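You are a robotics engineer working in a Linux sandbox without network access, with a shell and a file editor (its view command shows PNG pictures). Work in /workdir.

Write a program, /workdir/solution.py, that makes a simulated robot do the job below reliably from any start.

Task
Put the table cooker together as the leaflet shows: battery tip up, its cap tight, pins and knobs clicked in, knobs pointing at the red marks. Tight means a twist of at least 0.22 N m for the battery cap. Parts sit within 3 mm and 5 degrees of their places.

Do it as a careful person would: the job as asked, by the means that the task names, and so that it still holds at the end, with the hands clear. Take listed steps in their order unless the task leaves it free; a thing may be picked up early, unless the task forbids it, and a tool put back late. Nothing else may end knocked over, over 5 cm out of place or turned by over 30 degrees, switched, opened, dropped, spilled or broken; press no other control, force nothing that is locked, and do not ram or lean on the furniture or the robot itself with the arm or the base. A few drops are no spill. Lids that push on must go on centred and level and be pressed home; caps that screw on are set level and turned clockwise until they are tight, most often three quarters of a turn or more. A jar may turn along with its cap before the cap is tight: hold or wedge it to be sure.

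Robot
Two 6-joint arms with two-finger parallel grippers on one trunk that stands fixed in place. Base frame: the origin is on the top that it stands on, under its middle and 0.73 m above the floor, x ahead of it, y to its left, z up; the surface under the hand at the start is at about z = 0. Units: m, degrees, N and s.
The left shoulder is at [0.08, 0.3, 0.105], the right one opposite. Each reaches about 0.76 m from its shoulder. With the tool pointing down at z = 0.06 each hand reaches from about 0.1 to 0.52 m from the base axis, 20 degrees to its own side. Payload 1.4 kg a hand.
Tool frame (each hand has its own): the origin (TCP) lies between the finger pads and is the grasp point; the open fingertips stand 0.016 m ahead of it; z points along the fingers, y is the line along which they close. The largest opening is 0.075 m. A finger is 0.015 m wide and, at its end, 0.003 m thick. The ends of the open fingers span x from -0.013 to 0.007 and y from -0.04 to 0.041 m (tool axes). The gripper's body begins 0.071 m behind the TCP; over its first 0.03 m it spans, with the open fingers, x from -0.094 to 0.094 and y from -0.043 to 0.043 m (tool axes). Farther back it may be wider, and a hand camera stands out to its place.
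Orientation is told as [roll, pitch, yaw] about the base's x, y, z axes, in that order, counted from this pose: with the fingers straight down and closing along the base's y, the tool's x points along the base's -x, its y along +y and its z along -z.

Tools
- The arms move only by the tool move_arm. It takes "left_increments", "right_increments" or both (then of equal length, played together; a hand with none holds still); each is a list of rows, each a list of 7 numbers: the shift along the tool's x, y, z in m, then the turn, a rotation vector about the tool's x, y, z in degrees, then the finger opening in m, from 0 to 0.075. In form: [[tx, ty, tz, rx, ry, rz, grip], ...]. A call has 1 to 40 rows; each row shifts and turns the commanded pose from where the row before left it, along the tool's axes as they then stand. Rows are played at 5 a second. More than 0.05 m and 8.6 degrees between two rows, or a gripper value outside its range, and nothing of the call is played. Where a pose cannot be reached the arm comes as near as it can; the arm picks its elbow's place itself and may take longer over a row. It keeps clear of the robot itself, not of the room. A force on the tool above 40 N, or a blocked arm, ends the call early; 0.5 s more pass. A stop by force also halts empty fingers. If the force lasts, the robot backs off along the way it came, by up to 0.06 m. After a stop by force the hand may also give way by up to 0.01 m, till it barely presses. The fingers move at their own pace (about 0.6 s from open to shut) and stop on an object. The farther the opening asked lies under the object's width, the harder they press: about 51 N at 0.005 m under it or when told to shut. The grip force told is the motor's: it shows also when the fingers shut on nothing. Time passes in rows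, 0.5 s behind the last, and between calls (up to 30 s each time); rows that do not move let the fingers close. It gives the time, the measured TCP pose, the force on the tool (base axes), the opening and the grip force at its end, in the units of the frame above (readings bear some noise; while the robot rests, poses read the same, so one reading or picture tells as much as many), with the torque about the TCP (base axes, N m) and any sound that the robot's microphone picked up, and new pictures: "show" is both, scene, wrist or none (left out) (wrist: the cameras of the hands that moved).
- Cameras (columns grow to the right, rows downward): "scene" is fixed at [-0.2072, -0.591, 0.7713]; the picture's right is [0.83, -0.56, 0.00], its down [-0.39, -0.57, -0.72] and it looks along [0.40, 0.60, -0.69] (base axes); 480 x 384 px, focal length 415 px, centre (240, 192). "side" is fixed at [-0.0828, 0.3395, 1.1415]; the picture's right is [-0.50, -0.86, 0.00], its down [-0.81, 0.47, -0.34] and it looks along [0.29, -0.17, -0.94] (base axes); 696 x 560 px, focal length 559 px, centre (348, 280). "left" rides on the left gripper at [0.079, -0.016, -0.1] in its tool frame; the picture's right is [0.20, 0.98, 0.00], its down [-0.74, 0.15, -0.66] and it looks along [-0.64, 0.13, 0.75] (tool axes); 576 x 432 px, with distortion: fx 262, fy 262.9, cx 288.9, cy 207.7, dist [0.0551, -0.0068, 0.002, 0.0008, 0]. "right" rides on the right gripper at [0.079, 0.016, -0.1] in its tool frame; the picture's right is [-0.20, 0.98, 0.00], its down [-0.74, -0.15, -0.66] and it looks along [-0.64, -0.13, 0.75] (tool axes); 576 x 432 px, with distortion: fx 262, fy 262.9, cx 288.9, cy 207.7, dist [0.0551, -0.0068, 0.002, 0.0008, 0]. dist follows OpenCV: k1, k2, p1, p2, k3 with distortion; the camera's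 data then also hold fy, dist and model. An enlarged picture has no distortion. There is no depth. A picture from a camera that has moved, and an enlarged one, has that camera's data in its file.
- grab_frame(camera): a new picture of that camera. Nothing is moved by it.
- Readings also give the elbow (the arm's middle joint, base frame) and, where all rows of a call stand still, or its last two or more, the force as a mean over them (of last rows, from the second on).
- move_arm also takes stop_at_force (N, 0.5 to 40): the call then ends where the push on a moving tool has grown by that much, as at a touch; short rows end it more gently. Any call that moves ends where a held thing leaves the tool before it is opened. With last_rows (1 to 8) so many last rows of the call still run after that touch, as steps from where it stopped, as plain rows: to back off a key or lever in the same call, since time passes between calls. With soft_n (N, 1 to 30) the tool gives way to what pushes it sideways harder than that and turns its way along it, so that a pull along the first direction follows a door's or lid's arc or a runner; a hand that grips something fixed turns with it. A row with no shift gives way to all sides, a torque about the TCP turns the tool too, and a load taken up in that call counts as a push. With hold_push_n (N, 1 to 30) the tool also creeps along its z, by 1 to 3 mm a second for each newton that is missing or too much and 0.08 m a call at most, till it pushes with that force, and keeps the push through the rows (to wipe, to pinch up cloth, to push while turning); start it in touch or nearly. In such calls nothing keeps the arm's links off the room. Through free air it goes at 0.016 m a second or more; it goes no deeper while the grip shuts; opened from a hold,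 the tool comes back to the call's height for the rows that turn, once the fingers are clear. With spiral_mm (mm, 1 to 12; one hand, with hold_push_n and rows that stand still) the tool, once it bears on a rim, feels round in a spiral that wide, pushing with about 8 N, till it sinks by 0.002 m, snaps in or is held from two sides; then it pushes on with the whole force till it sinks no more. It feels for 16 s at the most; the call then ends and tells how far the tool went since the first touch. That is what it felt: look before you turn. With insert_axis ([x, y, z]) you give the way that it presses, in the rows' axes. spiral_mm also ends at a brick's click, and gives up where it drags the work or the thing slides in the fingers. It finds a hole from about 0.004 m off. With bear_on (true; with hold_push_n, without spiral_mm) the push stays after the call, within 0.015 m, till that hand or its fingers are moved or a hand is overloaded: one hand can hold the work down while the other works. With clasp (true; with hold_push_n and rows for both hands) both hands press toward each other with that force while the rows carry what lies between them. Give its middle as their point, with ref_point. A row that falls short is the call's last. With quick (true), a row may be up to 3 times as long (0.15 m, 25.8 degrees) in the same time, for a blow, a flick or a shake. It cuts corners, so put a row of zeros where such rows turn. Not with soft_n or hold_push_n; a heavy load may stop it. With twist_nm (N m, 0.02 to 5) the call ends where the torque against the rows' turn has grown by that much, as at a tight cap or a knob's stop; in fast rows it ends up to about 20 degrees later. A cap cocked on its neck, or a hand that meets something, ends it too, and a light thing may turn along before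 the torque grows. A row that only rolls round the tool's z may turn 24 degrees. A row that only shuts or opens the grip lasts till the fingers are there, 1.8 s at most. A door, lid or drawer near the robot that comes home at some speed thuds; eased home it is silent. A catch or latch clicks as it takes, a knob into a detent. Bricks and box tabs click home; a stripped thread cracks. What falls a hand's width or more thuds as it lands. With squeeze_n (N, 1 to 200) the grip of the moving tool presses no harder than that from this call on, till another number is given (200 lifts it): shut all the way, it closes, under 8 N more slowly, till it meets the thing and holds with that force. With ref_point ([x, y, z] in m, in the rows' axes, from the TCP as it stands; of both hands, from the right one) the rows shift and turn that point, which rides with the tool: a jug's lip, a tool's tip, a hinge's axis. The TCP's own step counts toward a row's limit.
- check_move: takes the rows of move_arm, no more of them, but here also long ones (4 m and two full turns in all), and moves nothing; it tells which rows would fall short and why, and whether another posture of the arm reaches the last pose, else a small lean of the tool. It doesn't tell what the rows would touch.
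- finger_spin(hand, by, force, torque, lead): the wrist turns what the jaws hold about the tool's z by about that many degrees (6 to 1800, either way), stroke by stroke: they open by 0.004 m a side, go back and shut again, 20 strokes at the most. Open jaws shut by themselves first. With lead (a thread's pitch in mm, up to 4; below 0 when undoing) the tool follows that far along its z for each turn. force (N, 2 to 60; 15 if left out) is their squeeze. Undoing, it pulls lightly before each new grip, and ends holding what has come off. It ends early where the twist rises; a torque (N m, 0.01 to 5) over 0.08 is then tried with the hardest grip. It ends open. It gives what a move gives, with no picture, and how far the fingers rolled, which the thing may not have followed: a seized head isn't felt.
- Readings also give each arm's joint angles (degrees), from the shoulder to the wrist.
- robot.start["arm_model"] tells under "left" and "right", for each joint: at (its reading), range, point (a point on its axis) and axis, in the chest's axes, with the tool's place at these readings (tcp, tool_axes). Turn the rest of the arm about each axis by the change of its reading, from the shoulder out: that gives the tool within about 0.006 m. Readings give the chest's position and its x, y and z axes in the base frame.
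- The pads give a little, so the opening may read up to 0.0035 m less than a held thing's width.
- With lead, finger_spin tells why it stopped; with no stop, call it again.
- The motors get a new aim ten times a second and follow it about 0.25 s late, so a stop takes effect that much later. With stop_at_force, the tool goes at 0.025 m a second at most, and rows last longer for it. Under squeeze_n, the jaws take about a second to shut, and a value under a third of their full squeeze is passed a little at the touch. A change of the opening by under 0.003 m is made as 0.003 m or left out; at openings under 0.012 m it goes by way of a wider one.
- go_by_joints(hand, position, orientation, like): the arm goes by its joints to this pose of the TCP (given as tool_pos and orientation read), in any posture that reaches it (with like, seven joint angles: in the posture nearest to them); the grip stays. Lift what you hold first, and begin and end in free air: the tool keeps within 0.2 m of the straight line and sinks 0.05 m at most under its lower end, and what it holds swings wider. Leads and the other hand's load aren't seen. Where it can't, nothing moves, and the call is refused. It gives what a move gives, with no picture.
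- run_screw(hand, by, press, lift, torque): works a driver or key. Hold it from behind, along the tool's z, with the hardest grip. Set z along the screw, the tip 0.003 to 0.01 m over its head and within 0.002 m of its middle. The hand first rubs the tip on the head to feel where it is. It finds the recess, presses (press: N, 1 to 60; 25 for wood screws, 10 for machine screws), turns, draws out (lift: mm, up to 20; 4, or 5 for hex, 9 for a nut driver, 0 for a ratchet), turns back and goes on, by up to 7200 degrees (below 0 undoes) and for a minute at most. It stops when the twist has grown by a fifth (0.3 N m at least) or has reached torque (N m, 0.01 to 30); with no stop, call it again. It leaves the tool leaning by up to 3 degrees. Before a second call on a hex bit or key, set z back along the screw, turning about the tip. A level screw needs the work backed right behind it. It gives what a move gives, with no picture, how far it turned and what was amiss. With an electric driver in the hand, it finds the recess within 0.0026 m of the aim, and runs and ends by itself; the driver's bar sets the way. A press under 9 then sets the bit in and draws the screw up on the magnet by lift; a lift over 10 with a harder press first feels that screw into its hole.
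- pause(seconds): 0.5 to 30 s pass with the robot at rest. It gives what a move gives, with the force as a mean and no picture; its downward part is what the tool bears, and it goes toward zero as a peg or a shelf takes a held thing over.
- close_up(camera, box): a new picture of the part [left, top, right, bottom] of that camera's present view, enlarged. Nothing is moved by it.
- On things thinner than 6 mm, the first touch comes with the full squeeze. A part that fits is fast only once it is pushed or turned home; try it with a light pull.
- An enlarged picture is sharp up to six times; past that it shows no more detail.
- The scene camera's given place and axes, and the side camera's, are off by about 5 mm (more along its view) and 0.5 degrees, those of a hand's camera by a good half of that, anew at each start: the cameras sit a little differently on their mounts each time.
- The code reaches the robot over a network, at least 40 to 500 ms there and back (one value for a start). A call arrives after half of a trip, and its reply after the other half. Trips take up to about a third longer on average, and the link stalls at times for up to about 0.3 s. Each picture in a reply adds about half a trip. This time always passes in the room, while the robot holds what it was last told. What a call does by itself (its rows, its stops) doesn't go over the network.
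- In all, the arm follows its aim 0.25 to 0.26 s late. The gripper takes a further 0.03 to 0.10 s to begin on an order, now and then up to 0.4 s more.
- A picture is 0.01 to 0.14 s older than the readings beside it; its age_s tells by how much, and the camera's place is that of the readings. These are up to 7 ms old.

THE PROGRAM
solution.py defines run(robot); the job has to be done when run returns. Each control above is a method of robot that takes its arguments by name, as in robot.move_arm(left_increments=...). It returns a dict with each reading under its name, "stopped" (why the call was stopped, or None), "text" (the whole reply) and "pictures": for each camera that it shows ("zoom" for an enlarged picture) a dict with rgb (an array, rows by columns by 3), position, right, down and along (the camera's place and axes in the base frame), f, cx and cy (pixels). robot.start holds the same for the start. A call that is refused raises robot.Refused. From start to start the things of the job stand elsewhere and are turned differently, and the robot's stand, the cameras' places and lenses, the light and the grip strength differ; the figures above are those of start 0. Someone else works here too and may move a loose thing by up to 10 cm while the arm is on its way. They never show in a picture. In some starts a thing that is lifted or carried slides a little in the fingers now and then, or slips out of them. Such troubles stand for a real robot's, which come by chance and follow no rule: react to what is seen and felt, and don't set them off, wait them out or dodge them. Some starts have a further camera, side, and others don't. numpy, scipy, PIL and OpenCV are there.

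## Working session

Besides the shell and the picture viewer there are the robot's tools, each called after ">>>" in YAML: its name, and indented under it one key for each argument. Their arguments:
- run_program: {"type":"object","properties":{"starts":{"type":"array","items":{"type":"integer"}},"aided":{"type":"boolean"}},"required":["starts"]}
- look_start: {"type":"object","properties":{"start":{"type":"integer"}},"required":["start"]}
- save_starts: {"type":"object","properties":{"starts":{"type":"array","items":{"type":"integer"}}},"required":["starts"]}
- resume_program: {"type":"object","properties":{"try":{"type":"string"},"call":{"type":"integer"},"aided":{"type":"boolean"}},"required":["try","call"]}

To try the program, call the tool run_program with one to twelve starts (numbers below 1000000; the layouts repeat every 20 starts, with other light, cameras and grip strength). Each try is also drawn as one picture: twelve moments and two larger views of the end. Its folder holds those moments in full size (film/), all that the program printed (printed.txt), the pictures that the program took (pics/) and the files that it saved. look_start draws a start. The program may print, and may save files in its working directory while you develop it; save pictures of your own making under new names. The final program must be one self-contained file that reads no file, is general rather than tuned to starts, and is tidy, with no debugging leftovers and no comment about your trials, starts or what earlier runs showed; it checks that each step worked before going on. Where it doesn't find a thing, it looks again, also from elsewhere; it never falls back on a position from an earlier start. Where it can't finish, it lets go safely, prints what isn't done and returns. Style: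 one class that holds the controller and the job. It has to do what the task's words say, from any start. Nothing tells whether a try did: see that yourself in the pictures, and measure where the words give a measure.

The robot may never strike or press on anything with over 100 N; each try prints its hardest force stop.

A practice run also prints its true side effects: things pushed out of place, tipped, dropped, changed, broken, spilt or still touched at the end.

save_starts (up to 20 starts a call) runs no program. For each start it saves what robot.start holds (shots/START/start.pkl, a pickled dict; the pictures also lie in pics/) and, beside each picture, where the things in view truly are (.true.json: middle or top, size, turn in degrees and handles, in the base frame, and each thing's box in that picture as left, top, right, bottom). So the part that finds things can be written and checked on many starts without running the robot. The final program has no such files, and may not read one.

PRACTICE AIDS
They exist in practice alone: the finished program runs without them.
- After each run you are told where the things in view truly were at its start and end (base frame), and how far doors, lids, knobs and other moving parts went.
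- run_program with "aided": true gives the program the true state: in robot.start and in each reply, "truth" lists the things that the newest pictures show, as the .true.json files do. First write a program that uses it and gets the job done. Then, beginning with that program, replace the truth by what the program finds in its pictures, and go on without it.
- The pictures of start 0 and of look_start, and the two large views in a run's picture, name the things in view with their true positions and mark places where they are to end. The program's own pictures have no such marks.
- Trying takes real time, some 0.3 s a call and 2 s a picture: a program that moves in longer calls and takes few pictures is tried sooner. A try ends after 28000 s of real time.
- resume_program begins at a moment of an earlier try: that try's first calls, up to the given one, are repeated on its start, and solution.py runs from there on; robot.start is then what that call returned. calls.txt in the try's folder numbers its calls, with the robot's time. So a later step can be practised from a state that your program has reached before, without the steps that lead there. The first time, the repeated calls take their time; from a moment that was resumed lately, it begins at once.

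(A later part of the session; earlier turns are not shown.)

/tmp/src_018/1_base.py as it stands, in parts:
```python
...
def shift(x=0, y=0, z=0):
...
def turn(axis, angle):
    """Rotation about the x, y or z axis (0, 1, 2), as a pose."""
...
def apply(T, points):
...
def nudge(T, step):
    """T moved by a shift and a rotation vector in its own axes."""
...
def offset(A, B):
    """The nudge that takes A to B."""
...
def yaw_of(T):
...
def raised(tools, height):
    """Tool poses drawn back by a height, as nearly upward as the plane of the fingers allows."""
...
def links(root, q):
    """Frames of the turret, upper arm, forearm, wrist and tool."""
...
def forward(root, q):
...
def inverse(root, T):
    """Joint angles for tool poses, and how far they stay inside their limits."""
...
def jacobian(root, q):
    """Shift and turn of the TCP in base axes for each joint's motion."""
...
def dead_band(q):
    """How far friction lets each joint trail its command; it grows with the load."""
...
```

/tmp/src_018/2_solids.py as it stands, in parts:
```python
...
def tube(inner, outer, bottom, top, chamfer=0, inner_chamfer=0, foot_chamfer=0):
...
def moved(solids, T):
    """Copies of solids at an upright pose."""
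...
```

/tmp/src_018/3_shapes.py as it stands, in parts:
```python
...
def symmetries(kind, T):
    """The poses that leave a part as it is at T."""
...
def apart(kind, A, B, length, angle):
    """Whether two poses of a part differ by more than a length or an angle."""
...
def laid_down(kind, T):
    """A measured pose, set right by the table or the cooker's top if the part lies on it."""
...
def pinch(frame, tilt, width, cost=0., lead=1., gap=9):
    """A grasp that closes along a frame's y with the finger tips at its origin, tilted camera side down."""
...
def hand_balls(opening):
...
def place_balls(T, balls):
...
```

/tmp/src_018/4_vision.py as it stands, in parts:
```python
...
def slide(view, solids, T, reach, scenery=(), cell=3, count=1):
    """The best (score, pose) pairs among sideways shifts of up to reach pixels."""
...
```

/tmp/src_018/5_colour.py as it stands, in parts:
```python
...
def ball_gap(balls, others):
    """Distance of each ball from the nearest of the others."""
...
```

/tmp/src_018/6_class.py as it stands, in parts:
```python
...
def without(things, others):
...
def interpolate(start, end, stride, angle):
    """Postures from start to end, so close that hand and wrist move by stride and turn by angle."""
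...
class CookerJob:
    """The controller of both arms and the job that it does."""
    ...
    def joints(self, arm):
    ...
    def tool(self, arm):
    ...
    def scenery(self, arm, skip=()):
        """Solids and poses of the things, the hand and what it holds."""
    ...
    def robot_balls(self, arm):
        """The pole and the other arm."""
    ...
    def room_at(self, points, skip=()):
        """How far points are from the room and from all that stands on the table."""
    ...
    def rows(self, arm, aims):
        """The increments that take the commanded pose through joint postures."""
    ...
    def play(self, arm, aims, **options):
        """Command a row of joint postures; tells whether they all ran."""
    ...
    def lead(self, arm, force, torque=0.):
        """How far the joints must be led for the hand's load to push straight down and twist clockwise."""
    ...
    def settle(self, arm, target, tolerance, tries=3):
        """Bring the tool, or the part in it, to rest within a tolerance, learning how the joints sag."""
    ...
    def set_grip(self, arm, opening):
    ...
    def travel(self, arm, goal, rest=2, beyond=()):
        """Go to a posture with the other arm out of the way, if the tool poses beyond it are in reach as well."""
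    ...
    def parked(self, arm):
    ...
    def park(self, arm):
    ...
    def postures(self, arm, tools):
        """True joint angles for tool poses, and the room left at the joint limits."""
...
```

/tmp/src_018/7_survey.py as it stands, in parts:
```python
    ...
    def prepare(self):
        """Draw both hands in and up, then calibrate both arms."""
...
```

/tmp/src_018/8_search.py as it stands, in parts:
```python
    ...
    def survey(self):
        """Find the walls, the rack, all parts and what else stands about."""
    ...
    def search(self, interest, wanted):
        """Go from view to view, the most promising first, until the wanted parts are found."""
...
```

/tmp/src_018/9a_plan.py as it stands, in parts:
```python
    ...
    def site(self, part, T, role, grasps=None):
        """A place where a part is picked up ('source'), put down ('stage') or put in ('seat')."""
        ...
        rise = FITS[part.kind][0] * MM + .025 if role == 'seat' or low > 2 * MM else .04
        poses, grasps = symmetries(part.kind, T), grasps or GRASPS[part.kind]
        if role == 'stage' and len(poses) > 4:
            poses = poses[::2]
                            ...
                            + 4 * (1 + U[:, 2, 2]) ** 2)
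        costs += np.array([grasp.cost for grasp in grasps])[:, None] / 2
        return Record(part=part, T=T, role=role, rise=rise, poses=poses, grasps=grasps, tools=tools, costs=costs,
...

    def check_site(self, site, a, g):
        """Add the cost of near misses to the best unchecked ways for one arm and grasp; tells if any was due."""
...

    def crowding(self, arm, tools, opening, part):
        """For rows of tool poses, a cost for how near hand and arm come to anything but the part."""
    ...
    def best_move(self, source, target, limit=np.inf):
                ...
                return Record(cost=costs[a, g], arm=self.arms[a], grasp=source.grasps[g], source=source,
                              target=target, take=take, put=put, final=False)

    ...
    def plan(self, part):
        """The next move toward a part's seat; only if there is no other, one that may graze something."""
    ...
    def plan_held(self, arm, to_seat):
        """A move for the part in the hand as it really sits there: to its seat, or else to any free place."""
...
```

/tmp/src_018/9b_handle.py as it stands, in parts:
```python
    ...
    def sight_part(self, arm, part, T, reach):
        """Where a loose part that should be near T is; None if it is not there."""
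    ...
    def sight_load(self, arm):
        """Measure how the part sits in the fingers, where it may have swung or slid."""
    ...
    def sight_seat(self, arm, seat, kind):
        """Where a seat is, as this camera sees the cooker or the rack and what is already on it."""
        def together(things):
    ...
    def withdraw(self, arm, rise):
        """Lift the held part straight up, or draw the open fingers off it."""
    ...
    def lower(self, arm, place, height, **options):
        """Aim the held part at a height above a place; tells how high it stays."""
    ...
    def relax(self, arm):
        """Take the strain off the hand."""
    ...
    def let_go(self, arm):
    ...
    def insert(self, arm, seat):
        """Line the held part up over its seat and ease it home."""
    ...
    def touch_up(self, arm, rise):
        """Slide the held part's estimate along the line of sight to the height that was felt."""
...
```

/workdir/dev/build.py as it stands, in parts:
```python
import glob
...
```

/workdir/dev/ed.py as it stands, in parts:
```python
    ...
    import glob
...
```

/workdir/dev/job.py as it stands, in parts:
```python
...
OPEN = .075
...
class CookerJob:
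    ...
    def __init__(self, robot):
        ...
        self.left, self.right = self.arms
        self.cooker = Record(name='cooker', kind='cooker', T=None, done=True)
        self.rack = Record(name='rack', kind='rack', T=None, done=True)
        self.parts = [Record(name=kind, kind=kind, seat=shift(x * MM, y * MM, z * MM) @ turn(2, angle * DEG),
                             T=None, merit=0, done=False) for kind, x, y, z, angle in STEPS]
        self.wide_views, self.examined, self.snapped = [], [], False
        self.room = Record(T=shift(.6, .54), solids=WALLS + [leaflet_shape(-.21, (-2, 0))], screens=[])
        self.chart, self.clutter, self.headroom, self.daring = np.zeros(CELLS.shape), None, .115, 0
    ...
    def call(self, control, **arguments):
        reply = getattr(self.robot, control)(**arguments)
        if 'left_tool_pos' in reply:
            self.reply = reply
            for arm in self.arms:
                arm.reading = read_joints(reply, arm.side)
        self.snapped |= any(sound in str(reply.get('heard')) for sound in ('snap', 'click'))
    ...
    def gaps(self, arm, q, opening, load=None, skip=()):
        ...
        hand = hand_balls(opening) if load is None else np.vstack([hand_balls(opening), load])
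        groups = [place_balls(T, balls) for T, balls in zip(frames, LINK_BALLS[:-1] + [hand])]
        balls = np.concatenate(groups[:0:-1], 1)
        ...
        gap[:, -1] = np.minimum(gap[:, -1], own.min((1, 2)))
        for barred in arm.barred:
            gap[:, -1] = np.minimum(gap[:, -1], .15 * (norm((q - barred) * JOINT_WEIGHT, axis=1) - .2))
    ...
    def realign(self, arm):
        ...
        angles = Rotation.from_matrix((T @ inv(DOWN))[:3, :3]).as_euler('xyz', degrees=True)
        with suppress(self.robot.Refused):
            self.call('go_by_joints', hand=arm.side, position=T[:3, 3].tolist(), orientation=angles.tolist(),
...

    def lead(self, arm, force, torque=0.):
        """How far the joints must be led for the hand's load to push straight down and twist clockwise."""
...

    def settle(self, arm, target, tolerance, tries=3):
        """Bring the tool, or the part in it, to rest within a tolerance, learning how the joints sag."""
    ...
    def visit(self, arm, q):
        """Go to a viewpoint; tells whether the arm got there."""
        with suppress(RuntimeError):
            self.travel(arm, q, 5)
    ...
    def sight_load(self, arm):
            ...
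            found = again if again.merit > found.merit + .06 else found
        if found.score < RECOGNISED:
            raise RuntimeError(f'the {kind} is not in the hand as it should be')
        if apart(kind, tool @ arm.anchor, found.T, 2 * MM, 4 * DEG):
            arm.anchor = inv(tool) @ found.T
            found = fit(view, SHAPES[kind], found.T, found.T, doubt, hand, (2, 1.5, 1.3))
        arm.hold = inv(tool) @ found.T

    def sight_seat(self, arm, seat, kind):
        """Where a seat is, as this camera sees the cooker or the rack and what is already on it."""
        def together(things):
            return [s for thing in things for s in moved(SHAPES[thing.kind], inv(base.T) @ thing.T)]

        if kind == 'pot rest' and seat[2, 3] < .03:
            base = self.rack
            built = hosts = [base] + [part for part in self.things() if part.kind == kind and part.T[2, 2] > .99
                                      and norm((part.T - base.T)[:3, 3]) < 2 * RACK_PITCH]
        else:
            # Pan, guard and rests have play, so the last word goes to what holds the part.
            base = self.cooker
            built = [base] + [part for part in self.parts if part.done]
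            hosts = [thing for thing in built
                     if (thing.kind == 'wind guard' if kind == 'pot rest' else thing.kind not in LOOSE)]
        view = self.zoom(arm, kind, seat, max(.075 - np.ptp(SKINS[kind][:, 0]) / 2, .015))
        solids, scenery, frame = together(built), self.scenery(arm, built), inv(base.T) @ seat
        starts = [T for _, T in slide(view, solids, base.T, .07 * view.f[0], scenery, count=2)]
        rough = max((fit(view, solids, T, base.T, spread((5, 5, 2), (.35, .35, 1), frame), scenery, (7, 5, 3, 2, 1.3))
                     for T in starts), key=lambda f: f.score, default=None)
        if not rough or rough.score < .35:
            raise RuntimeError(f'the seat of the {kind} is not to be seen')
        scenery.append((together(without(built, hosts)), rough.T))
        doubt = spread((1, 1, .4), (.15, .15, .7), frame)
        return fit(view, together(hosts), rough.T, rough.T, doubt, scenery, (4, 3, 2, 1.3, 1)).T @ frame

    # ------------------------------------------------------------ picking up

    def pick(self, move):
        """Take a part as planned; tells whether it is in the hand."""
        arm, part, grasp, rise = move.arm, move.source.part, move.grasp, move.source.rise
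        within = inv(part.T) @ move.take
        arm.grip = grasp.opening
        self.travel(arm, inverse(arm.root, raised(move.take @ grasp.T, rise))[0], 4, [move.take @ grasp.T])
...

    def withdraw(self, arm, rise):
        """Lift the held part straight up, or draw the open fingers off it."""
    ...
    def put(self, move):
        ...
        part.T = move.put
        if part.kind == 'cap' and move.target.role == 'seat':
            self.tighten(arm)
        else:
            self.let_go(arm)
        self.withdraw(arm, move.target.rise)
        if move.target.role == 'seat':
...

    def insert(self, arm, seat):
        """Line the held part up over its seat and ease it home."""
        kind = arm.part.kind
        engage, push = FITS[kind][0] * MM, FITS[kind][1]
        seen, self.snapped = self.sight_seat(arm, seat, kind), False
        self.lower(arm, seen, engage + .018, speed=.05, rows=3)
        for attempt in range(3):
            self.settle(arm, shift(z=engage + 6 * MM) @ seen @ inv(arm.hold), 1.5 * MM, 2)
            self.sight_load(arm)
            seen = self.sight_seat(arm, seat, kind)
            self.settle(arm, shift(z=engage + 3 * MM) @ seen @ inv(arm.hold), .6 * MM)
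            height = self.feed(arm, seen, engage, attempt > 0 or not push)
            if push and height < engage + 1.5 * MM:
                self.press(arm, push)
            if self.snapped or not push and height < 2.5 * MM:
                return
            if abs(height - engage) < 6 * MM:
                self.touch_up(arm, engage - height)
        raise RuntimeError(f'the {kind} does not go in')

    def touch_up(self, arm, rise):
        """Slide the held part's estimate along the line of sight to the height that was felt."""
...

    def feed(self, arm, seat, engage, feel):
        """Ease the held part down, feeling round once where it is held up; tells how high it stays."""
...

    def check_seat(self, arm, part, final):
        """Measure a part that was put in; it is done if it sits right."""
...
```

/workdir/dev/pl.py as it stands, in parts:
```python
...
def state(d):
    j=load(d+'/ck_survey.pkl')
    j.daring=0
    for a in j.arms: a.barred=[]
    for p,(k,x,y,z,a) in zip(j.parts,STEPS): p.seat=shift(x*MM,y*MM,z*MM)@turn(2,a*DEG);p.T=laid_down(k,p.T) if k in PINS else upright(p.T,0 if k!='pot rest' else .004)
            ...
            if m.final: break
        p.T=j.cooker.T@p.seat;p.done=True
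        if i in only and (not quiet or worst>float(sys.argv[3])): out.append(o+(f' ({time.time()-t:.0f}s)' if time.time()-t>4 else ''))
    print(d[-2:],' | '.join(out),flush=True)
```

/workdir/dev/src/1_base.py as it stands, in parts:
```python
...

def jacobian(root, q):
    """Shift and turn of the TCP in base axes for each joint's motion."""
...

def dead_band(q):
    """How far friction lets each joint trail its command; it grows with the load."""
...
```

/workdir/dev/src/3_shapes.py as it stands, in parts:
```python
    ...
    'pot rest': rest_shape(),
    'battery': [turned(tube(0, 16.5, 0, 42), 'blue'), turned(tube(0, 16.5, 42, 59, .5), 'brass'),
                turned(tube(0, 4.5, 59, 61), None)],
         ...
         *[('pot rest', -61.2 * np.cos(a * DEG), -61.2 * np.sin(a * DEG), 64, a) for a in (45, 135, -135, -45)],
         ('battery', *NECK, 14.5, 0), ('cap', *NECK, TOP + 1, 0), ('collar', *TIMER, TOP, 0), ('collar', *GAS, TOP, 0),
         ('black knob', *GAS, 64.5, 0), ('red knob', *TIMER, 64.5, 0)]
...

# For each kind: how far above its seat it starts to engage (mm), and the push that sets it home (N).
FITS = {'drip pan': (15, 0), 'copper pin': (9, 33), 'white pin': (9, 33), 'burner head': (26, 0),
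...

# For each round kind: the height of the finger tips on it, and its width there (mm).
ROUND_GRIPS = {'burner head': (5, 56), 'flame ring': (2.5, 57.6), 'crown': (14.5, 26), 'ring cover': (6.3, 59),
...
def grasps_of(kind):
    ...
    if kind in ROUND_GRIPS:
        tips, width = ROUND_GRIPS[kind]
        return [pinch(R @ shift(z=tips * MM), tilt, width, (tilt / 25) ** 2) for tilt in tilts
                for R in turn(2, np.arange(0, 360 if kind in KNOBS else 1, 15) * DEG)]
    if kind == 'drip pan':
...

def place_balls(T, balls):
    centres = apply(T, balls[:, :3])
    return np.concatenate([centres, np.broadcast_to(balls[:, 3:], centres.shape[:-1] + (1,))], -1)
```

```bash
cd /workdir/dev; python - <<'EOF'
from ed import *
# ---- base
between('1','def jacobian(root, q):','def dead_band(q):','''def push_lead(root, q, point):
    """How far the joints must be led beyond postures for a point of the tool to push down with one newton."""
    heights = apply(forward(root, q[..., None, :] + 1e-6 * np.eye(7, 6)), point[None])[..., 0, 2]
    return (heights[..., 6:] - heights[..., :6]) / 1e-6 / STIFFNESS


def shake(sizes):
    """Rows of a quick to and fro in all joints, in dead bands, that end on a zero."""
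    return (sizes * np.resize([0, 1, 0, -1], len(sizes))[::-1])[:, None] * [1.3, 1, -1, 1, 1, 1]


''')
# ---- shapes
sub('3',"[turned(tube(0, 16.5, 0, 42), 'blue'), turned(tube(0, 16.5, 42, 59, .5), 'brass'),","[turned(tube(0, 16.65, 0, 42), 'blue'), turned(tube(0, 16.65, 42, 59, .5), 'brass'),")
sub('3',"('cap', *NECK, TOP + 1, 0)","('cap', *NECK, 62, 0)")
between('3','# For each kind: how far above its seat','# For each round kind','''# For each kind: at what heights over its seat it starts to engage and counts as in (mm), and its first push home (N).
FITS = {'drip pan': (15, 4.5, 0), 'copper pin': (9, 10.5, 23), 'white pin': (9, 10.5, 23), 'burner head': (26, 4, 0),
        'flame ring': (4, 2.5, 0), 'crown': (10, 4, 0), 'ring cover': (5, 3, 0), 'crown cover': (6, 3, 0),
        'wind guard': (17, 4.5, 0), 'pot rest': (15.5, 5, 0), 'battery': (51, 8, 0), 'cap': (4, 4.5, 0),
        'collar': (5, 2.5, 0), 'black knob': (13.5, 9, 28), 'red knob': (13.5, 9, 28)}
CAP_TWIST, CAP_TURNS = .3, 4

''')
sub('3','''        tips, width = ROUND_GRIPS[kind]
        return [pinch(R @ shift(z=tips * MM), tilt, width, (tilt / 25) ** 2) for tilt in tilts
''','''        (tips, width), best = ROUND_GRIPS[kind], 15 if kind == 'battery' else 0
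        return [pinch(R @ shift(z=tips * MM), tilt, width, ((tilt - best) / 25) ** 2) for tilt in tilts
''')
sub('3','''def place_balls(T, balls):
    centres = apply(T, balls[:, :3])
    return np.concatenate([centres, np.broadcast_to(balls[:, 3:], centres.shape[:-1] + (1,))], -1)
''','''def place_balls(T, balls):
    centres = apply(T, balls[:, :3])
    return np.concatenate([centres, np.broadcast_to(balls[:, 3:], centres.shape[:-1] + (1,))], -1)


def own_gap(frames, hand):
    """For the link frames of postures, the least gap between the hand's balls and the arm's inner links."""
    fingers = 2 * len(FINGER_BALLS)
    outer = place_balls(frames[-1], np.vstack([hand[:fingers:9], hand[fingers:]]))
    inner = np.concatenate([place_balls(T, balls) for T, balls in zip(frames, LINK_BALLS[:3])], 1)[:, :-2]
    gaps = norm(outer[:, :, None, :3] - inner[:, None, :, :3], axis=3) - outer[..., 3:] - inner[:, None, :, 3]
    return gaps.min((1, 2))
''')
# ---- class
sub('6','''        self.cooker = Record(name='cooker', kind='cooker', T=None, done=True)
        self.rack = Record(name='rack', kind='rack', T=None, done=True)
        self.parts = [Record(name=kind, kind=kind, seat=shift(x * MM, y * MM, z * MM) @ turn(2, angle * DEG),
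                             T=None, merit=0, done=False) for kind, x, y, z, angle in STEPS]
        self.wide_views, self.examined, self.snapped = [], [], False
''','''        self.cooker, self.rack = [Record(name=kind, kind=kind, T=None, seen=[], done=True) for kind in ('cooker', 'rack')]
        self.parts = [Record(name=kind, kind=kind, seat=shift(x * MM, y * MM, z * MM) @ turn(2, angle * DEG), T=None,
                             last=None, merit=0, done=False, setbacks=np.zeros((2, len(GRASPS[kind]), 1)))
                      for kind, x, y, z, angle in STEPS]
        self.wide_views, self.examined, self.snapped, self.cap_tight = [], [], False, False
''')
sub('6','''        reply = getattr(self.robot, control)(**arguments)
''','''        try:
            reply = getattr(self.robot, control)(**arguments)
        except self.robot.Refused as refusal:
            raise RuntimeError(f'{control} was refused: {refusal}') from None
''')
sub('6','with suppress(self.robot.Refused):','with suppress(RuntimeError):')
between('6','        groups = [place_balls(T, balls) for T, balls in zip(frames, LINK_BALLS[:-1] + [hand])]','        for barred in arm.barred:','''        balls = np.concatenate([place_balls(T, B) for T, B in zip(frames, LINK_BALLS[:-1] + [hand])][:0:-1], 1)
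        flat = balls.reshape(-1, 4)
        gap = np.minimum(self.room_at(flat[:, :3], skip) - flat[:, 3], ball_gap(flat, self.robot_balls(arm)))
        gap = gap.reshape(len(q), -1)
        gap[:, -1] = np.minimum(gap[:, -1], own_gap(frames, hand))
''')
between('6','    def lead(self, arm, force','    def settle(self','''    def lead(self, arm, force):
        """How far the joints must be led for the hand or its load to push straight down."""
        return force * push_lead(arm.root, self.joints(arm), arm.hold[:3, 3] if arm.part else np.zeros(3))

    def aims_for(self, arm, tools, slack, force=0.):
        """Aims through tool poses, each joint led by a multiple of its dead band that slack gives for the postures."""
        q, room = self.postures(arm, tools)
        if room.min() < -3 * DEG:
            raise RuntimeError(f'the {arm.side} arm does not reach that far')
        aims = q - arm.zero + arm.sag + slack(q) * dead_band(q[-1]) + self.lead(arm, force)
        return np.vstack([interpolate(arm.aim, aims[0], .03, 7 * DEG)[1:-1], aims])

    def sweep(self, arm, tools, force=0., **options):
        """Go smoothly through tool poses, with each joint led ahead of its friction; tells whether all rows ran."""
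        def ahead(q):
            pace = np.gradient(q, axis=0)
            return np.tanh(4 * pace / (abs(pace).max(0) + .02 * DEG))
        return self.play(arm, self.aims_for(arm, tools, ahead, force), **options)

    def jiggle(self, arm, tools, sizes, force=0.):
        """Go through tool poses with a slight shake that frees the joints."""
        self.move(arm, self.aims_for(arm, tools, lambda q: shake(sizes), force), quick=True)

    def ease(self, arm, target, speed=.02, rows=11, force=0.):
        """Go straight to a tool pose with a shake that dies away over so many rows."""
        start = forward(arm.root, arm.aim + arm.zero - arm.sag)
        way = offset(start, target)
        count = int(max(norm(way[:3]) / (.2 * speed), norm(way[3:]) / (2 * DEG))) + 1
        tools = nudge(start, way * np.minimum(np.arange(1, count + rows + 2) / count, 1)[:, None])
        self.jiggle(arm, tools, np.r_[np.full(count, 2.5), np.linspace(2.5, 1.1, rows), 0], force)

''')
# ---- plan
sub('9a','''        poses, grasps = symmetries(part.kind, T), grasps or GRASPS[part.kind]
''','''        poses, grasps, setbacks = symmetries(part.kind, T), grasps or GRASPS[part.kind], 0 if grasps else part.setbacks
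''')
sub('9a','costs += np.array([grasp.cost for grasp in grasps])[:, None] / 2','costs += (np.array([grasp.cost for grasp in grasps])[:, None] + setbacks) / 2')
between('9a','    def check_site(self','    def crowding(self','''    def check_site(self, site, a, g, every=False):
        """Add the cost of near misses to the best unchecked ways for one arm and grasp; tells if any was due."""
        arm, costs, checked, push = self.arms[a], site.costs[a, g], site.checked[a, g], FITS[site.part.kind][2]
        if checked[costs.argmin()] and not every or costs[~checked].min(initial=np.inf) == np.inf:
            return False
        due = [k for k in np.argsort(costs) if not checked[k] and costs[k] < np.inf][:6]
        tools = raised(site.tools[g, due][:, None], np.array([0, .3, .65, 1]) * site.rise)
        opening = site.grasps[g].opening if site.role == 'source' else site.grasps[g].release
        costs[due] += self.crowding(arm, tools, opening, site.part)
        if push and site.role == 'seat':
            costs[due] += self.strain(arm, tools[:, 0], push + 3)
        checked[due] = True
        return True

    def strain(self, arm, tools, push):
        """For tool poses, a cost for how far the aim of a push lies past the joints' ends or inside the arm."""
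        q = inverse(arm.root, tools)[0]
        aims = q - arm.zero + push * push_lead(arm.root, q, np.zeros(3))
        beyond = np.maximum(aims - JOINT_MAX, JOINT_MIN - aims).max(1)
        inside_arm = -own_gap(links(arm.root, aims), hand_balls(0))
        return np.maximum(beyond / (3 * DEG), 0) ** 2 + np.maximum(inside_arm / (5 * MM), 0) ** 2

''')
sub('9a','''                              target=target, take=take, put=put, final=False)''','''                              target=target, take=take, put=put, final=False, choice=(a, g))''')
s=open('src/9a_plan.py').read()
open('src/9a_plan.py','w').write(s.rstrip('\n')+'''

    def plan_turning(self, cap):
        """A move that takes the cap on its neck, with the tool poses in its frame for a long clockwise stroke."""
        site, options, self.daring = self.site(cap, cap.T, 'source'), [], 0
        for a, g in np.ndindex(site.costs.shape[:2]):
            while self.check_site(site, a, g, every=True):
                pass
            for steps in range(1, 10):
                costs = site.costs[a, g][np.arange(36)[:, None] - np.arange(steps + 1)].max(1) + 25 / steps
                options.append((costs.min(), a, g, costs.argmin(), steps))
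        cost, a, g, first, steps = min(options)
        if cost == np.inf:
            raise RuntimeError('the hands have no room to turn the cap')
        arc = turn(2, (first - np.linspace(0, steps, 4 * steps + 1)) * 10 * DEG) @ site.grasps[g].T
        return Record(arm=self.arms[a], grasp=site.grasps[g], source=site, take=site.poses[first], choice=(a, g),
                      arc=arc, stroke=steps * 10 * DEG)

''')
# ---- handle
sub('9b','''        starts = [T for _, T in slide(view, solids, base.T, .07 * view.f[0], scenery, count=2)]
''','''        starts = [T for _, T in slide(view, solids, base.T, .07 * view.f[0], scenery, count=2)] + [base.T, *base.seen]
''')
sub('9b','''        scenery.append((together(without(built, hosts)), rough.T))
''','''        base.seen = [rough.T]
        scenery.append((together(without(built, hosts)), rough.T))
''')
between('9b','    def pick(self, move):','    def withdraw(self','''    def approach(self, move, beyond=()):
        """Bring the open fingers round a part; gives its pose as it is seen from there, or None if it has moved."""
        arm, part, rise = move.arm, move.source.part, move.source.rise
        tool, arm.grip = inv(part.T) @ move.take @ move.grasp.T, move.grasp.opening
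        self.travel(arm, inverse(arm.root, raised(part.T @ tool, rise))[0], 4, [part.T @ tool, *beyond])
        seen = self.sight_part(arm, part, part.T, .022)
        if self.has_moved(part, part.T, seen):
            return None
        self.settle(arm, raised(seen @ tool, .65 * rise), 2 * MM, 2)
        if norm(self.settle(arm, raised(seen @ tool, 2 * MM), 2.5 * MM, 2)[:3]) > 5 * MM:
            raise RuntimeError(f'the fingers do not get round the {part.name}')
        earlier, seen = seen, self.sight_part(arm, part, seen, .008)
        if self.has_moved(part, earlier, seen):
            self.withdraw(arm, rise)
            return None
        self.settle(arm, seen @ tool, .8 * MM, 3)
        return seen

    def has_moved(self, part, expected, seen):
        """Whether a part is gone from where it was expected, which is then noted."""
        if seen is not None and not apart(part.kind, expected, seen, .014, 8 * DEG):
            return False
        part.last, part.T, part.done = expected, None if seen is None else laid_down(part.kind, seen), False
        return True

    def close_on(self, arm, grasp):
        """Shut the fingers, and make sure that they have met the part."""
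        self.set_grip(arm, 0)
        if not -4 * MM < self.opening(arm) - grasp.width < 2 * MM:
            raise RuntimeError('the fingers have missed the part')

    def pick(self, move):
        """Take a part as planned; tells whether it was there."""
        arm, part, grasp = move.arm, move.source.part, move.grasp
        seen = self.approach(move)
        if seen is None:
            return False
        hold = inv(self.tool(arm)) @ seen @ inv(part.T) @ move.take
        self.close_on(arm, grasp)
        arm.part, arm.grasp = part, grasp
        arm.hold = arm.anchor = shift(y=-(hold @ grasp.T)[1, 3]) @ hold
        self.withdraw(arm, move.source.rise)
        self.sight_load(arm)
        return True

''')
sub('9b','''        if part.kind == 'cap' and move.target.role == 'seat':
            self.tighten(arm)
        else:
            self.let_go(arm)
''','''        self.let_go(arm)
''')
between('9b','    def insert(self','    def touch_up(self','''    def insert(self, arm, seat):
        """Line the held part up over its seat and ease it home."""
        kind = arm.part.kind
        engage, home, push = FITS[kind] * np.array([MM, MM, 1])
        seen, self.snapped = self.sight_seat(arm, seat, kind), False
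        self.lower(arm, seen, engage + .018, speed=.05, rows=3)
        for attempt in range(3):
            self.settle(arm, shift(z=engage + 6 * MM) @ seen @ inv(arm.hold), 1.5 * MM, 2)
            self.sight_load(arm)
            seen = self.sight_seat(arm, seat, kind)
            self.settle(arm, shift(z=engage + 3 * MM) @ seen @ inv(arm.hold), .6 * MM)
            height = self.feed(arm, seen, engage, min(home, engage / 2))
            if height < home and (not push or self.press(arm, push + 5 * attempt)):
                return
            if abs(height - engage) < 6 * MM:
                self.touch_up(arm, engage - height)
            self.lower(arm, seen, engage + 6 * MM, speed=.03, rows=1)
        raise RuntimeError(f'the {kind} does not go in')

''')
between('9b','    def feed(self','    def check_seat(self','''    def feed(self, arm, seat, engage, sunk):
        """Ease the held part down, feeling round once where it is held up too high; tells how high it stays."""
        height, felt = self.lower(arm, seat, engage - 2 * MM, speed=.012, rows=7), False
        for _ in range(10):
            aim = max(height - (2 * MM if height > engage - 4 * MM else .015), -MM)
            before, height = height, self.lower(arm, seat, aim, speed=.015, rows=7, force=3)
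            stalled = before - height < .8 * MM
            if height < min(sunk, 1.2 * MM) and arm.part.kind != 'cap' or stalled and (felt or height < sunk):
                break
            if stalled:
                height, felt = self.feel_round(arm, seat, height), True
        return height

    def feel_round(self, arm, seat, height):
        """Tap lightly along a widening spiral until the part sinks."""
        for turns in np.linspace(0, 1, 25) + [[0], [1], [2]]:
            path = (.8 + .8 * turns) * MM * np.array([np.cos(2 * np.pi * turns), np.sin(2 * np.pi * turns)])
            self.jiggle(arm, shift(*path, height) @ seat @ inv(arm.hold), np.full(len(turns), 2.5), 2)
            if self.height(arm, seat) < height - 1.5 * MM:
                break
        return self.height(arm, seat)

    def press(self, arm, push):
        """Push the held part straight down, harder and harder; tells whether it has snapped in."""
        for force in np.arange(8, min(push, 33) + 1, 5):
            aim = arm.reading + arm.sag + self.lead(arm, force)
            if self.snapped or not self.play(arm, np.vstack([interpolate(arm.aim, aim, .008, 2.5 * DEG)[1:], aim])):
                break
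        self.relax(arm)
        return self.snapped

    def tighten(self, move):
        """Turn the cap clockwise, stroke by stroke, until it twice running resists with more than the twist asked."""
        arm, cap = move.arm, move.source.part
        seen, resisted = self.approach(move, cap.T @ move.arc[-1:]), 0
        if seen is None:
            return
        for _ in range(int(CAP_TURNS * 2 * np.pi / move.stroke) + 2):
            self.close_on(arm, move.grasp)
            start = self.tool(arm)
            ran = self.sweep(arm, seen @ move.arc, 2, twist_nm=CAP_TWIST)
            turned = -yaw_of(self.tool(arm) @ inv(start))
            resisted = 0 if ran else 1 + resisted * (turned < 15 * DEG)
            self.relax(arm)
            self.set_grip(arm, move.grasp.opening)
            if resisted == 2:
                break
            self.sweep(arm, seen @ move.arc[max(int(turned / (2.5 * DEG)), 3)::-3])
            self.settle(arm, seen @ move.arc[0], MM, 2)
            seen = self.sight_part(arm, cap, seen, .008)
            if self.has_moved(cap, cap.T, seen):
                raise RuntimeError('the cap has come off its neck')
        self.withdraw(arm, move.source.rise)
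        cap.done = False
        self.check_seat(arm, cap, resisted == 2)
        self.cap_tight = cap.done

''')
between('9b','        if found.score < RECOGNISED:\n            part.T = None\n        elif apart(part.kind, seat',None,'''        if found.score < RECOGNISED:
            part.last, part.T = part.T, None
        elif apart(part.kind, seat, found.T, 2.7 * MM, 4 * DEG) or part.kind == 'cap' and norm(error[:2]) > 1.3 * MM:
            part.T = nudge(part.T, error)
        else:
            part.T, part.done = nudge(part.T, error * [1, 1, 0, 0, 0, 1] * (part.kind in LOOSE)), final

    # ------------------------------------------------------------ the job

    def recover(self):
        """After a mishap: note what was lost, get clear, and put down what is still held."""
        for arm in self.arms:
            if arm.part and self.opening(arm) < max(arm.grasp.width - 4 * MM, .8 * MM):
                arm.part.last, arm.part.T, arm.part = self.tool(arm) @ arm.hold, None, None
            if not self.parked(arm):
                with suppress(RuntimeError):
                    self.relax(arm)
                    if not arm.part and not arm.grip:
                        self.set_grip(arm, min(self.opening(arm) + .012, OPEN))
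                    self.withdraw(arm, .03)
            if arm.part:
                self.put(self.plan_held(arm, False))

    def find_again(self, part):
        """Look for a part that is not where it was, first round its last place."""
        nearness = np.exp(-norm((CELLS - part.last[:3, 3])[..., :2], axis=2) / .06) if part.last is not None else 0
        self.search(nearness + np.full(CELLS.shape[:2], 1e-3), [part])
        if part.T is None:
            raise RuntimeError(f'the {part.name} is nowhere to be seen')

    def advance(self, part):
        """Take a part one move nearer to its seat, or screw it down there."""
        if part.T is None:
            self.find_again(part)
        move = self.plan_turning(part) if part.done else self.plan(part)
        twin = move.source.part
        if twin.kind == part.kind:
            twin.T, part.T, move.source.part = part.T, twin.T, part
        try:
            if part.done:
                self.tighten(move)
            elif self.pick(move):
                self.put(move)
        except RuntimeError:
            move.source.part.setbacks[move.choice] += 2
            raise

    def finished(self, part):
        return part.done and (part.kind != 'cap' or self.cap_tight)

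    def fit_part(self, part):
        """Get one part to its seat, trying again where something goes amiss."""
        trouble = 'it does not sit right'
        for _ in range(9):
            try:
                if any(arm.part for arm in self.arms):
                    self.recover()
                self.advance(part)
            except RuntimeError as mishap:
                trouble = mishap
                with suppress(RuntimeError):
                    self.recover()
            if self.finished(part):
                return
        raise RuntimeError(f'the {part.name} could not be fitted: {trouble}')

    def clear_hands(self):
        """Put down what is still held and draw both hands away."""
        for arm in self.arms:
            if arm.part:
                with suppress(RuntimeError):
                    self.recover()
            with suppress(RuntimeError):
                self.park(arm)

    def run(self):
        try:
            self.prepare()
            self.survey()
            for part in self.parts:
                self.fit_part(part)
        except RuntimeError as trouble:
            print(f'Stopped: {trouble}.')
        self.clear_hands()
        left_over = [part.name for part in self.parts if not self.finished(part)]
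        print('Not done: ' + ', '.join(left_over) + '.' if left_over else 'The cooker is put together.')


def run(robot):
    CookerJob(robot).run()
''')
EOF
python build.py; python - <<'EOF'
import re
s=open('/workdir/dev/pl.py').read()
s=s.replace("    j.daring=0\n","    j.daring=0;j.cap_tight=False;j.cooker.seen=[];j.rack.seen=[]\n    for p in j.parts: p.setbacks=np.zeros((2,len(GRASPS[p.kind]),1));p.last=None\n")
s=s.replace("        p.T=j.cooker.T@p.seat;p.done=True\n","        p.T=j.cooker.T@p.seat;p.done=True\n        if i==14 and i in only:\n            m=j.plan_turning(p);G=m.grasp.T;o+=f' turn {m.arm.side[0]} t{np.arccos(-G[2,2])/DEG*np.sign(-G[2,0]):.0f} {m.stroke/DEG:.0f}'\n")
open('/workdir/dev/pl.py','w').write(s)
EOF
time python pl.py '018' '[1,2,13,14,17,18]'
```

```text
55 1: l>stage c0.3 t-70 l c4.7 t-45 (16s) | 2: l>stage c5.4 E r c3.8 t-45 | 13: r c2.1 t30 | 14: r c1.0 t20 turn l t10 90 | 17: r c1.3 t10 | 18: r c1.6 t-20
56 1: l c4.0 t-45 | 2: l>stage c0.0 t80 l c5.0 t-45 (14s) | 13: l c2.2 t30 | 14: l c1.1 t-20 turn l t10 90 | 17: r>stage c0.0 t0 l c0.9 t10 | 18: l c0.9 t10
57 1: l c5.6 t-45 | 2: l>stage c0.3 t100 l c5.0 t-45 (4s) | 13: r>stage c0.1 t20 l c1.3 t20 | 14: l c0.1 t0 turn l t10 90 | 17: r>stage c0.1 t0 l c1.0 t10 | 18: l c0.9 t10
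58 1: l c2.0 t-40 | 2: l>stage c0.9 t-110 l c4.3 t-45 | 13: r c1.4 t20 | 14: r c0.8 t-20 turn r t20 90 | 17: r c0.9 t10 | 18: r c1.2 t10Traceback (most recent call last):
  File "/workdir/dev/pl.py", line 17, in <module>
    j=state(d);out=[]
  File "/workdir/dev/pl.py", line 11, in state
    for p,(k,x,y,z,a) in zip(j.parts,STEPS): p.seat=shift(x*MM,y*MM,z*MM)@turn(2,a*DEG);p.T=laid_down(k,p.T) if k in PINS else upright(p.T,0 if k!='pot rest' else .004)
                                                                                            ~~~~~~~~~^^^^^^^
  File "/workdir/dev/job.py", line 511, in laid_down
    low = apply(T, SKINS[kind][:, :3])[:, 2].min()
          ~~~~~^^^^^^^^^^^^^^^^^^^^^^^
  File "/workdir/dev/job.py", line 48, in apply
    return np.asarray(points) @ np.swapaxes(T[..., :3, :3], -1, -2) + (
                                            ~^^^^^^^^^^^^^
TypeError: 'NoneType' object is not subscriptable

real	0m52.944s
user	0m51.450s
sys	0m1.262s
```

```bash
cd /workdir/dev; grep -E "FOUND|CHECKPOINT" ../runs/018_start59/log.txt | cut -c1-100; ls ../runs/018_start59/ov | wc -l; ls ../runs/018_start59/pics | head -5; python - <<'EOF'
import sys,os;sys.path.insert(0,'/workdir/dev');os.chdir('/tmp')
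from debug import *
from show import sheet
import glob
F=sorted(glob.glob('/workdir/runs/018_start59/ov/*.jpg'))
F=[f for f in F if 70<int(f[-8:-4])<270]
print(len(F))
sheet([cv2.imread(f)[:,:,::-1] for f in F[:60]],'/tmp/a.png',10,(176,132))
EOF
```

```text
 260 CHECKPOINT survey real 651 cpu 94 clock 568.3
 260 FOUND cooker[269.1 203.6 0.0 yaw -0.3 tilt 0.0]
 260 FOUND rack[415.8 371.5 0.0 yaw -5.4 tilt 0.0]
 260 FOUND drip pan[250.3 -84.4 0.0 yaw -0.0 tilt 0.0]
 260 FOUND white pin[456.8 498.8 5.5 yaw -154.7 tilt 90.0]
 260 FOUND burner head[299.2 467.0 0.0 yaw -0.0 tilt 0.0]
 260 FOUND flame ring[180.1 442.7 0.0 yaw 0.0 tilt 0.0]
 260 FOUND crown[117.1 -149.6 0.0 yaw -0.0 tilt 0.0]
 260 FOUND ring cover[195.2 536.9 0.0 yaw -0.0 tilt 0.0]
 260 FOUND crown cover[562.5 -296.6 0.0 yaw -0.0 tilt 0.0]
 260 FOUND wind guard[596.0 -119.0 0.0 yaw 36.3 tilt 0.0]
 260 FOUND pot rest[359.1 376.9 4.0 yaw -95.4 tilt 0.0]
 260 FOUND pot rest[396.9 373.3 4.0 yaw -95.4 tilt 0.0]
 260 FOUND pot rest[434.7 369.7 4.0 yaw -95.4 tilt 0.0]
 260 FOUND pot rest[472.6 366.1 4.0 yaw -95.4 tilt 0.0]
 260 FOUND battery[377.6 -139.7 0.0 yaw -0.0 tilt 0.0]
 260 FOUND cap[293.2 -210.8 0.0 yaw 0.0 tilt 0.0]
 260 FOUND collar[477.6 -311.3 0.0 yaw 0.0 tilt 0.0]
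 260 FOUND collar[346.4 -330.4 0.0 yaw -0.0 tilt 0.0]
 260 FOUND black knob[157.1 -249.0 0.0 yaw -69.3 tilt 0.0]
 260 FOUND red knob[225.5 -241.7 0.0 yaw 13.3 tilt 0.0]
 295 CHECKPOINT 13 real 751 cpu 98 clock 648.1
142
000_left.json
000_left.png
000_right.json
000_right.png
000_scene.json
60
```

View /tmp/a.png

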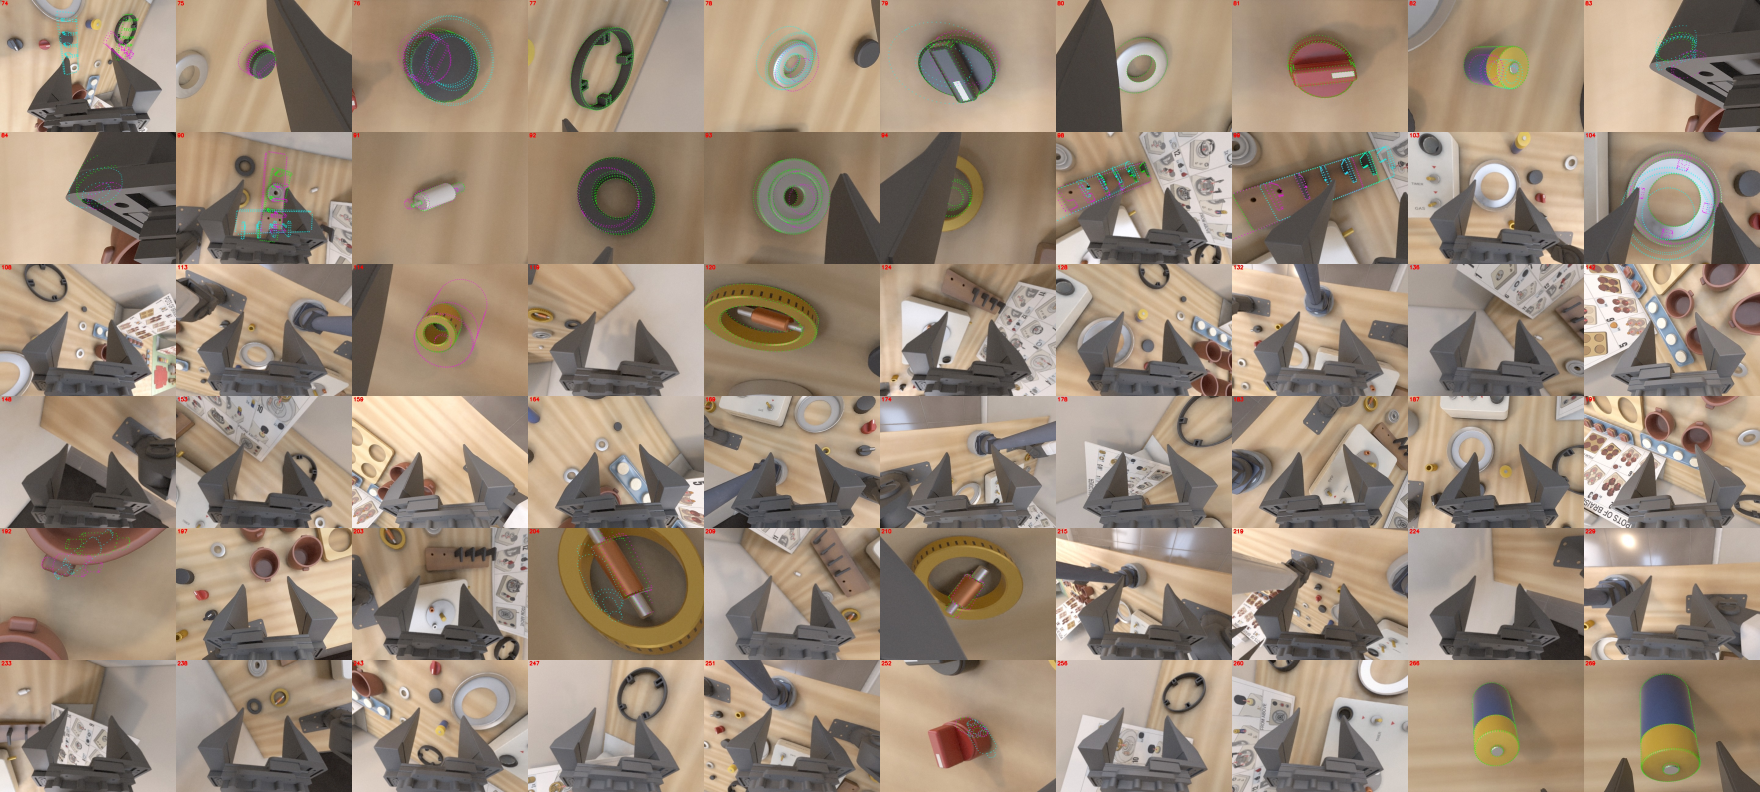

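```bash
cd /workdir/dev; ls ../runs/018_start59/pics | grep png | sed -n '1,200p' | tr '\n' ' ' | cut -c1-1500; echo; cat $(ls ../runs/018_start59/pics/*zoom*.json | head -1); sed -n 1,39p src/4_vision.py; cat src/5_colour.py | sed -n 1,85p
```

```text
000_left.png 000_right.png 000_scene.png 000_side.png 004_scene.png 005_side.png 010_left.png 011_zoom.png 016_left.png 017_zoom.png 024_left.png 025_zoom.png 030_left.png 031_zoom.png 036_left.png 037_zoom.png 042_left.png 043_zoom.png 052_right.png 053_zoom.png 058_right.png 059_zoom.png 064_right.png 065_zoom.png 071_right.png 072_zoom.png 078_right.png 079_zoom.png 084_right.png 085_zoom.png 090_right.png 091_zoom.png 092_zoom.png 093_zoom.png 094_zoom.png 095_zoom.png 096_zoom.png 097_zoom.png 098_zoom.png 099_zoom.png 100_zoom.png 107_left.png 108_zoom.png 110_zoom.png 111_zoom.png 112_zoom.png 116_left.png 117_zoom.png 122_left.png 123_zoom.png 128_left.png 134_left.png 135_zoom.png 141_left.png 142_zoom.png 146_left.png 151_left.png 156_left.png 160_left.png 167_right.png 174_left.png 180_left.png 187_right.png 193_right.png 199_right.png 204_right.png 209_right.png 214_right.png 219_right.png 223_right.png 224_zoom.png 230_right.png 236_left.png 237_zoom.png 243_left.png 244_zoom.png 249_left.png 254_left.png 259_left.png 265_left.png 269_left.png 274_left.png 280_left.png 284_left.png 288_left.png 289_zoom.png 294_left.png 298_left.png 305_zoom.png 308_zoom.png 312_zoom.png 316_zoom.png 317_zoom.png 322_zoom.png 323_zoom.png 334_zoom.png 335_zoom.png 340_zoom.png 344_zoom.png 348_zoom.png 352_zoom.png 354_zoom.png 358_zoom.png 359_zoom.png 374_zoom.png 375_zoom.png 377_zoom.png 378_zoom.png 380_zoom.png 381_zoom.png 383_zoom.png 384_zoom.png 386_zoom.png 387_zoom.pn

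{"position": [0.0886, 0.0555, 0.2509], "right": [-0.4737, 0.8569, -0.2032], "down": [0.3034, 0.3754, 0.8757], "along": [0.8267, 0.3532, -0.4379], "f": 427.8, "cx": 166.4, "cy": 328.2, "age_s": 0.033}# ---------------------------------------------------------------- pictures

def told_pose(picture):
    u, _, v = np.linalg.svd(np.c_[picture['right'], picture['down'], picture['along']])
    return pose(u @ v, picture['position'])


def make_view(picture, T, wood=None):
    """A picture with its lens and the camera's pose T."""
    tones = np.log(picture['rgb'].astype(np.float32) + 20)
    return Record(rgb=picture['rgb'], tones=tones, T=T, size=np.array(tones.shape[1::-1]),
                  f=np.array([picture['f'], picture.get('fy') or picture['f']]),
                  centre=np.array([picture['cx'], picture['cy']]), dist=picture.get('dist'),
                  blurred={}, wood=wood, labels=None)


def project(view, points):
    """Pixels of points in the camera's frame."""
    depth = np.maximum(points[..., 2], .4 * norm(points[..., :2], axis=-1) + 1e-6)
    x, y = points[..., 0] / depth, points[..., 1] / depth
    if view.dist is not None:
        k1, k2, p1, p2, k3 = view.dist
        r = x * x + y * y
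        gain = 1 + np.minimum(r, 3) * (k1 + np.minimum(r, 3) * (k2 + np.minimum(r, 3) * k3))
        x, y = x * gain + 2 * p1 * x * y + p2 * (r + 2 * x * x), y * gain + p1 * (r + 2 * y * y) + 2 * p2 * x * y
    return view.centre + view.f * np.stack([x, y], -1)


def unproject(view, pixels):
    """Rays through pixels, in the camera's frame."""
    rays = np.ones(np.shape(pixels)[:-1] + (3,))
    rays[..., :2] = (pixels - view.centre) / view.f
    for _ in range(6):
        rays[..., :2] += .9 * (pixels - project(view, rays)) / view.f
    return rays


def inside(view, pixels, border=0):
    return ((pixels > border) & (pixels < view.size - border)).all(-1)
COLOURS = ('wood', 'light', 'dark', 'brass', 'copper', 'red', 'blue', 'brown')


def shades(view):
    """Brightness, redness and blueness of each pixel."""
    tones = np.log(cv2.GaussianBlur(view.rgb.astype(np.float32), (0, 0), 1) + 4)
    return np.stack([tones.mean(2), tones[..., 0] - tones[..., 1], tones[..., 2] - tones[..., 1]], -1)


def wood_shade(views):
    """The shade of the table top as one camera shows it."""
    S = np.vstack([shades(view)[::4, ::4].reshape(-1, 3) for view in views])
    return np.median(S[(S[:, 0] > 3.8) & (abs(S[:, 1] - .3) < .18) & (abs(S[:, 2] + .5) < .28)], 0)


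def colours(view):
    """For each pixel its index in COLOURS, judged against the table top."""
    if view.labels is None:
        bright, red, blue = np.moveaxis(shades(view) - view.wood, -1, 0)
        warm = red + .55 * blue
        wood = ((abs(blue) < .12) & (abs(warm) < .06) & (bright > -.8)).astype(np.float32)
        window = (int(.35 * view.f[0]) | 1,) * 2
        bright = bright - cv2.blur(bright * wood, window) / (cv2.blur(wood, window) + .003)
        view.labels = np.select(
            [(warm > .3) & (blue > -.6 * warm + .2), (warm > .15) & (red > .22), (blue < -.3) & (warm < -.1),
             blue > .6, (bright < -.35) & (blue > .14), blue > .16, warm > .055],
            [5, 4, 3, 6, 2, 1, 7]).astype(np.uint8)
    return view.labels


def colour_at(view, pixels):
    u, v = np.moveaxis(np.clip(pixels, 0, view.size - 1).astype(int), -1, 0)
    return colours(view)[v, u]


def corners(solids, T):
    return apply(T, list(product(*zip(*bounds(solids)))))


def likeness(view, solids, T, scenery=()):
    """How well the picture's colours match solids at T, from 0 to 1."""
    frame = project(view, apply(inv(view.T), corners(solids, T)))
    low, high = np.maximum(frame.min(0) - 3, 0), np.minimum(frame.max(0) + 3, view.size)
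    if (high - low).min() < 4:
        return 0
    pixels = np.stack(np.meshgrid(*np.linspace(low, high, 44).T), -1).reshape(-1, 2)
    eye, ends = view.T[:3, 3], apply(view.T, 2 * unproject(view, pixels))
    hits = [cast(S, apply(inv(U), eye), (ends - eye) @ U[:3, :3]) for S, U in [(solids, T), *scenery]]
    depths, which = np.array([t for t, _ in hits]), hits[0][1]
    wanted = np.array([COLOURS.index(s.colour) if s.colour else -1 for s in solids] + [-1])[which]
    own, bare = (wanted >= 0) & (depths.argmin(0) == 0), depths.min(0) == 1
    if own.sum() < 20:
        return 0
    found = colour_at(view, pixels)
    spill = (found[bare] == np.bincount(wanted[own]).argmax()).sum()
    return (found == wanted)[own].sum() / (own.sum() + spill)


def blobs(view, mask):
    """Middle, least and greatest width of each patch of the mask that has wood around it."""
    mask = cv2.morphologyEx(mask.astype(np.uint8), cv2.MORPH_OPEN, np.ones((2, 2)))
    found = []
    for contour in cv2.findContours(cv2.dilate(mask, np.ones((3, 3))), cv2.RETR_CCOMP, cv2.CHAIN_APPROX_NONE)[0]:
        pixels = contour[:, 0] + .5
        if -cv2.contourArea(contour, True) < 35:
            continue
        outward = pixels - pixels.mean(0)
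        around = pixels + 4 * outward / (norm(outward, axis=1)[:, None] + 1e-9)
        bare = ((colour_at(view, around) == 0) & inside(view, around)).mean()
        (x, y), sides, _ = cv2.minAreaRect((on_level(view, pixels, 8 * MM)[:, :2] / MM).astype(np.float32))
        centre, sides = np.array([x, y, 8]) * MM, np.sort(sides) * MM
        away = norm(centre - view.T[:3, 3])
        if bare > .2 and away < min(.6, 1.7 * view.T[2, 3]):
            found.append(Record(centre=centre, width=sides[0] - 1.5 * away / view.f[0], length=sides[1], bare=bare))
    return found


def grid(xs, ys, step, z=0):
    x, y = np.meshgrid(np.arange(*xs, step), np.arange(*ys, step), indexing='ij')
    return np.stack([x, y, np.full_like(x, z)], -1)


def spot_large(view, solids, count=4):
    """Likely poses of a big flat-topped thing, from its top's outline and colour."""
    step, top = 4 * MM, solids[0]
```

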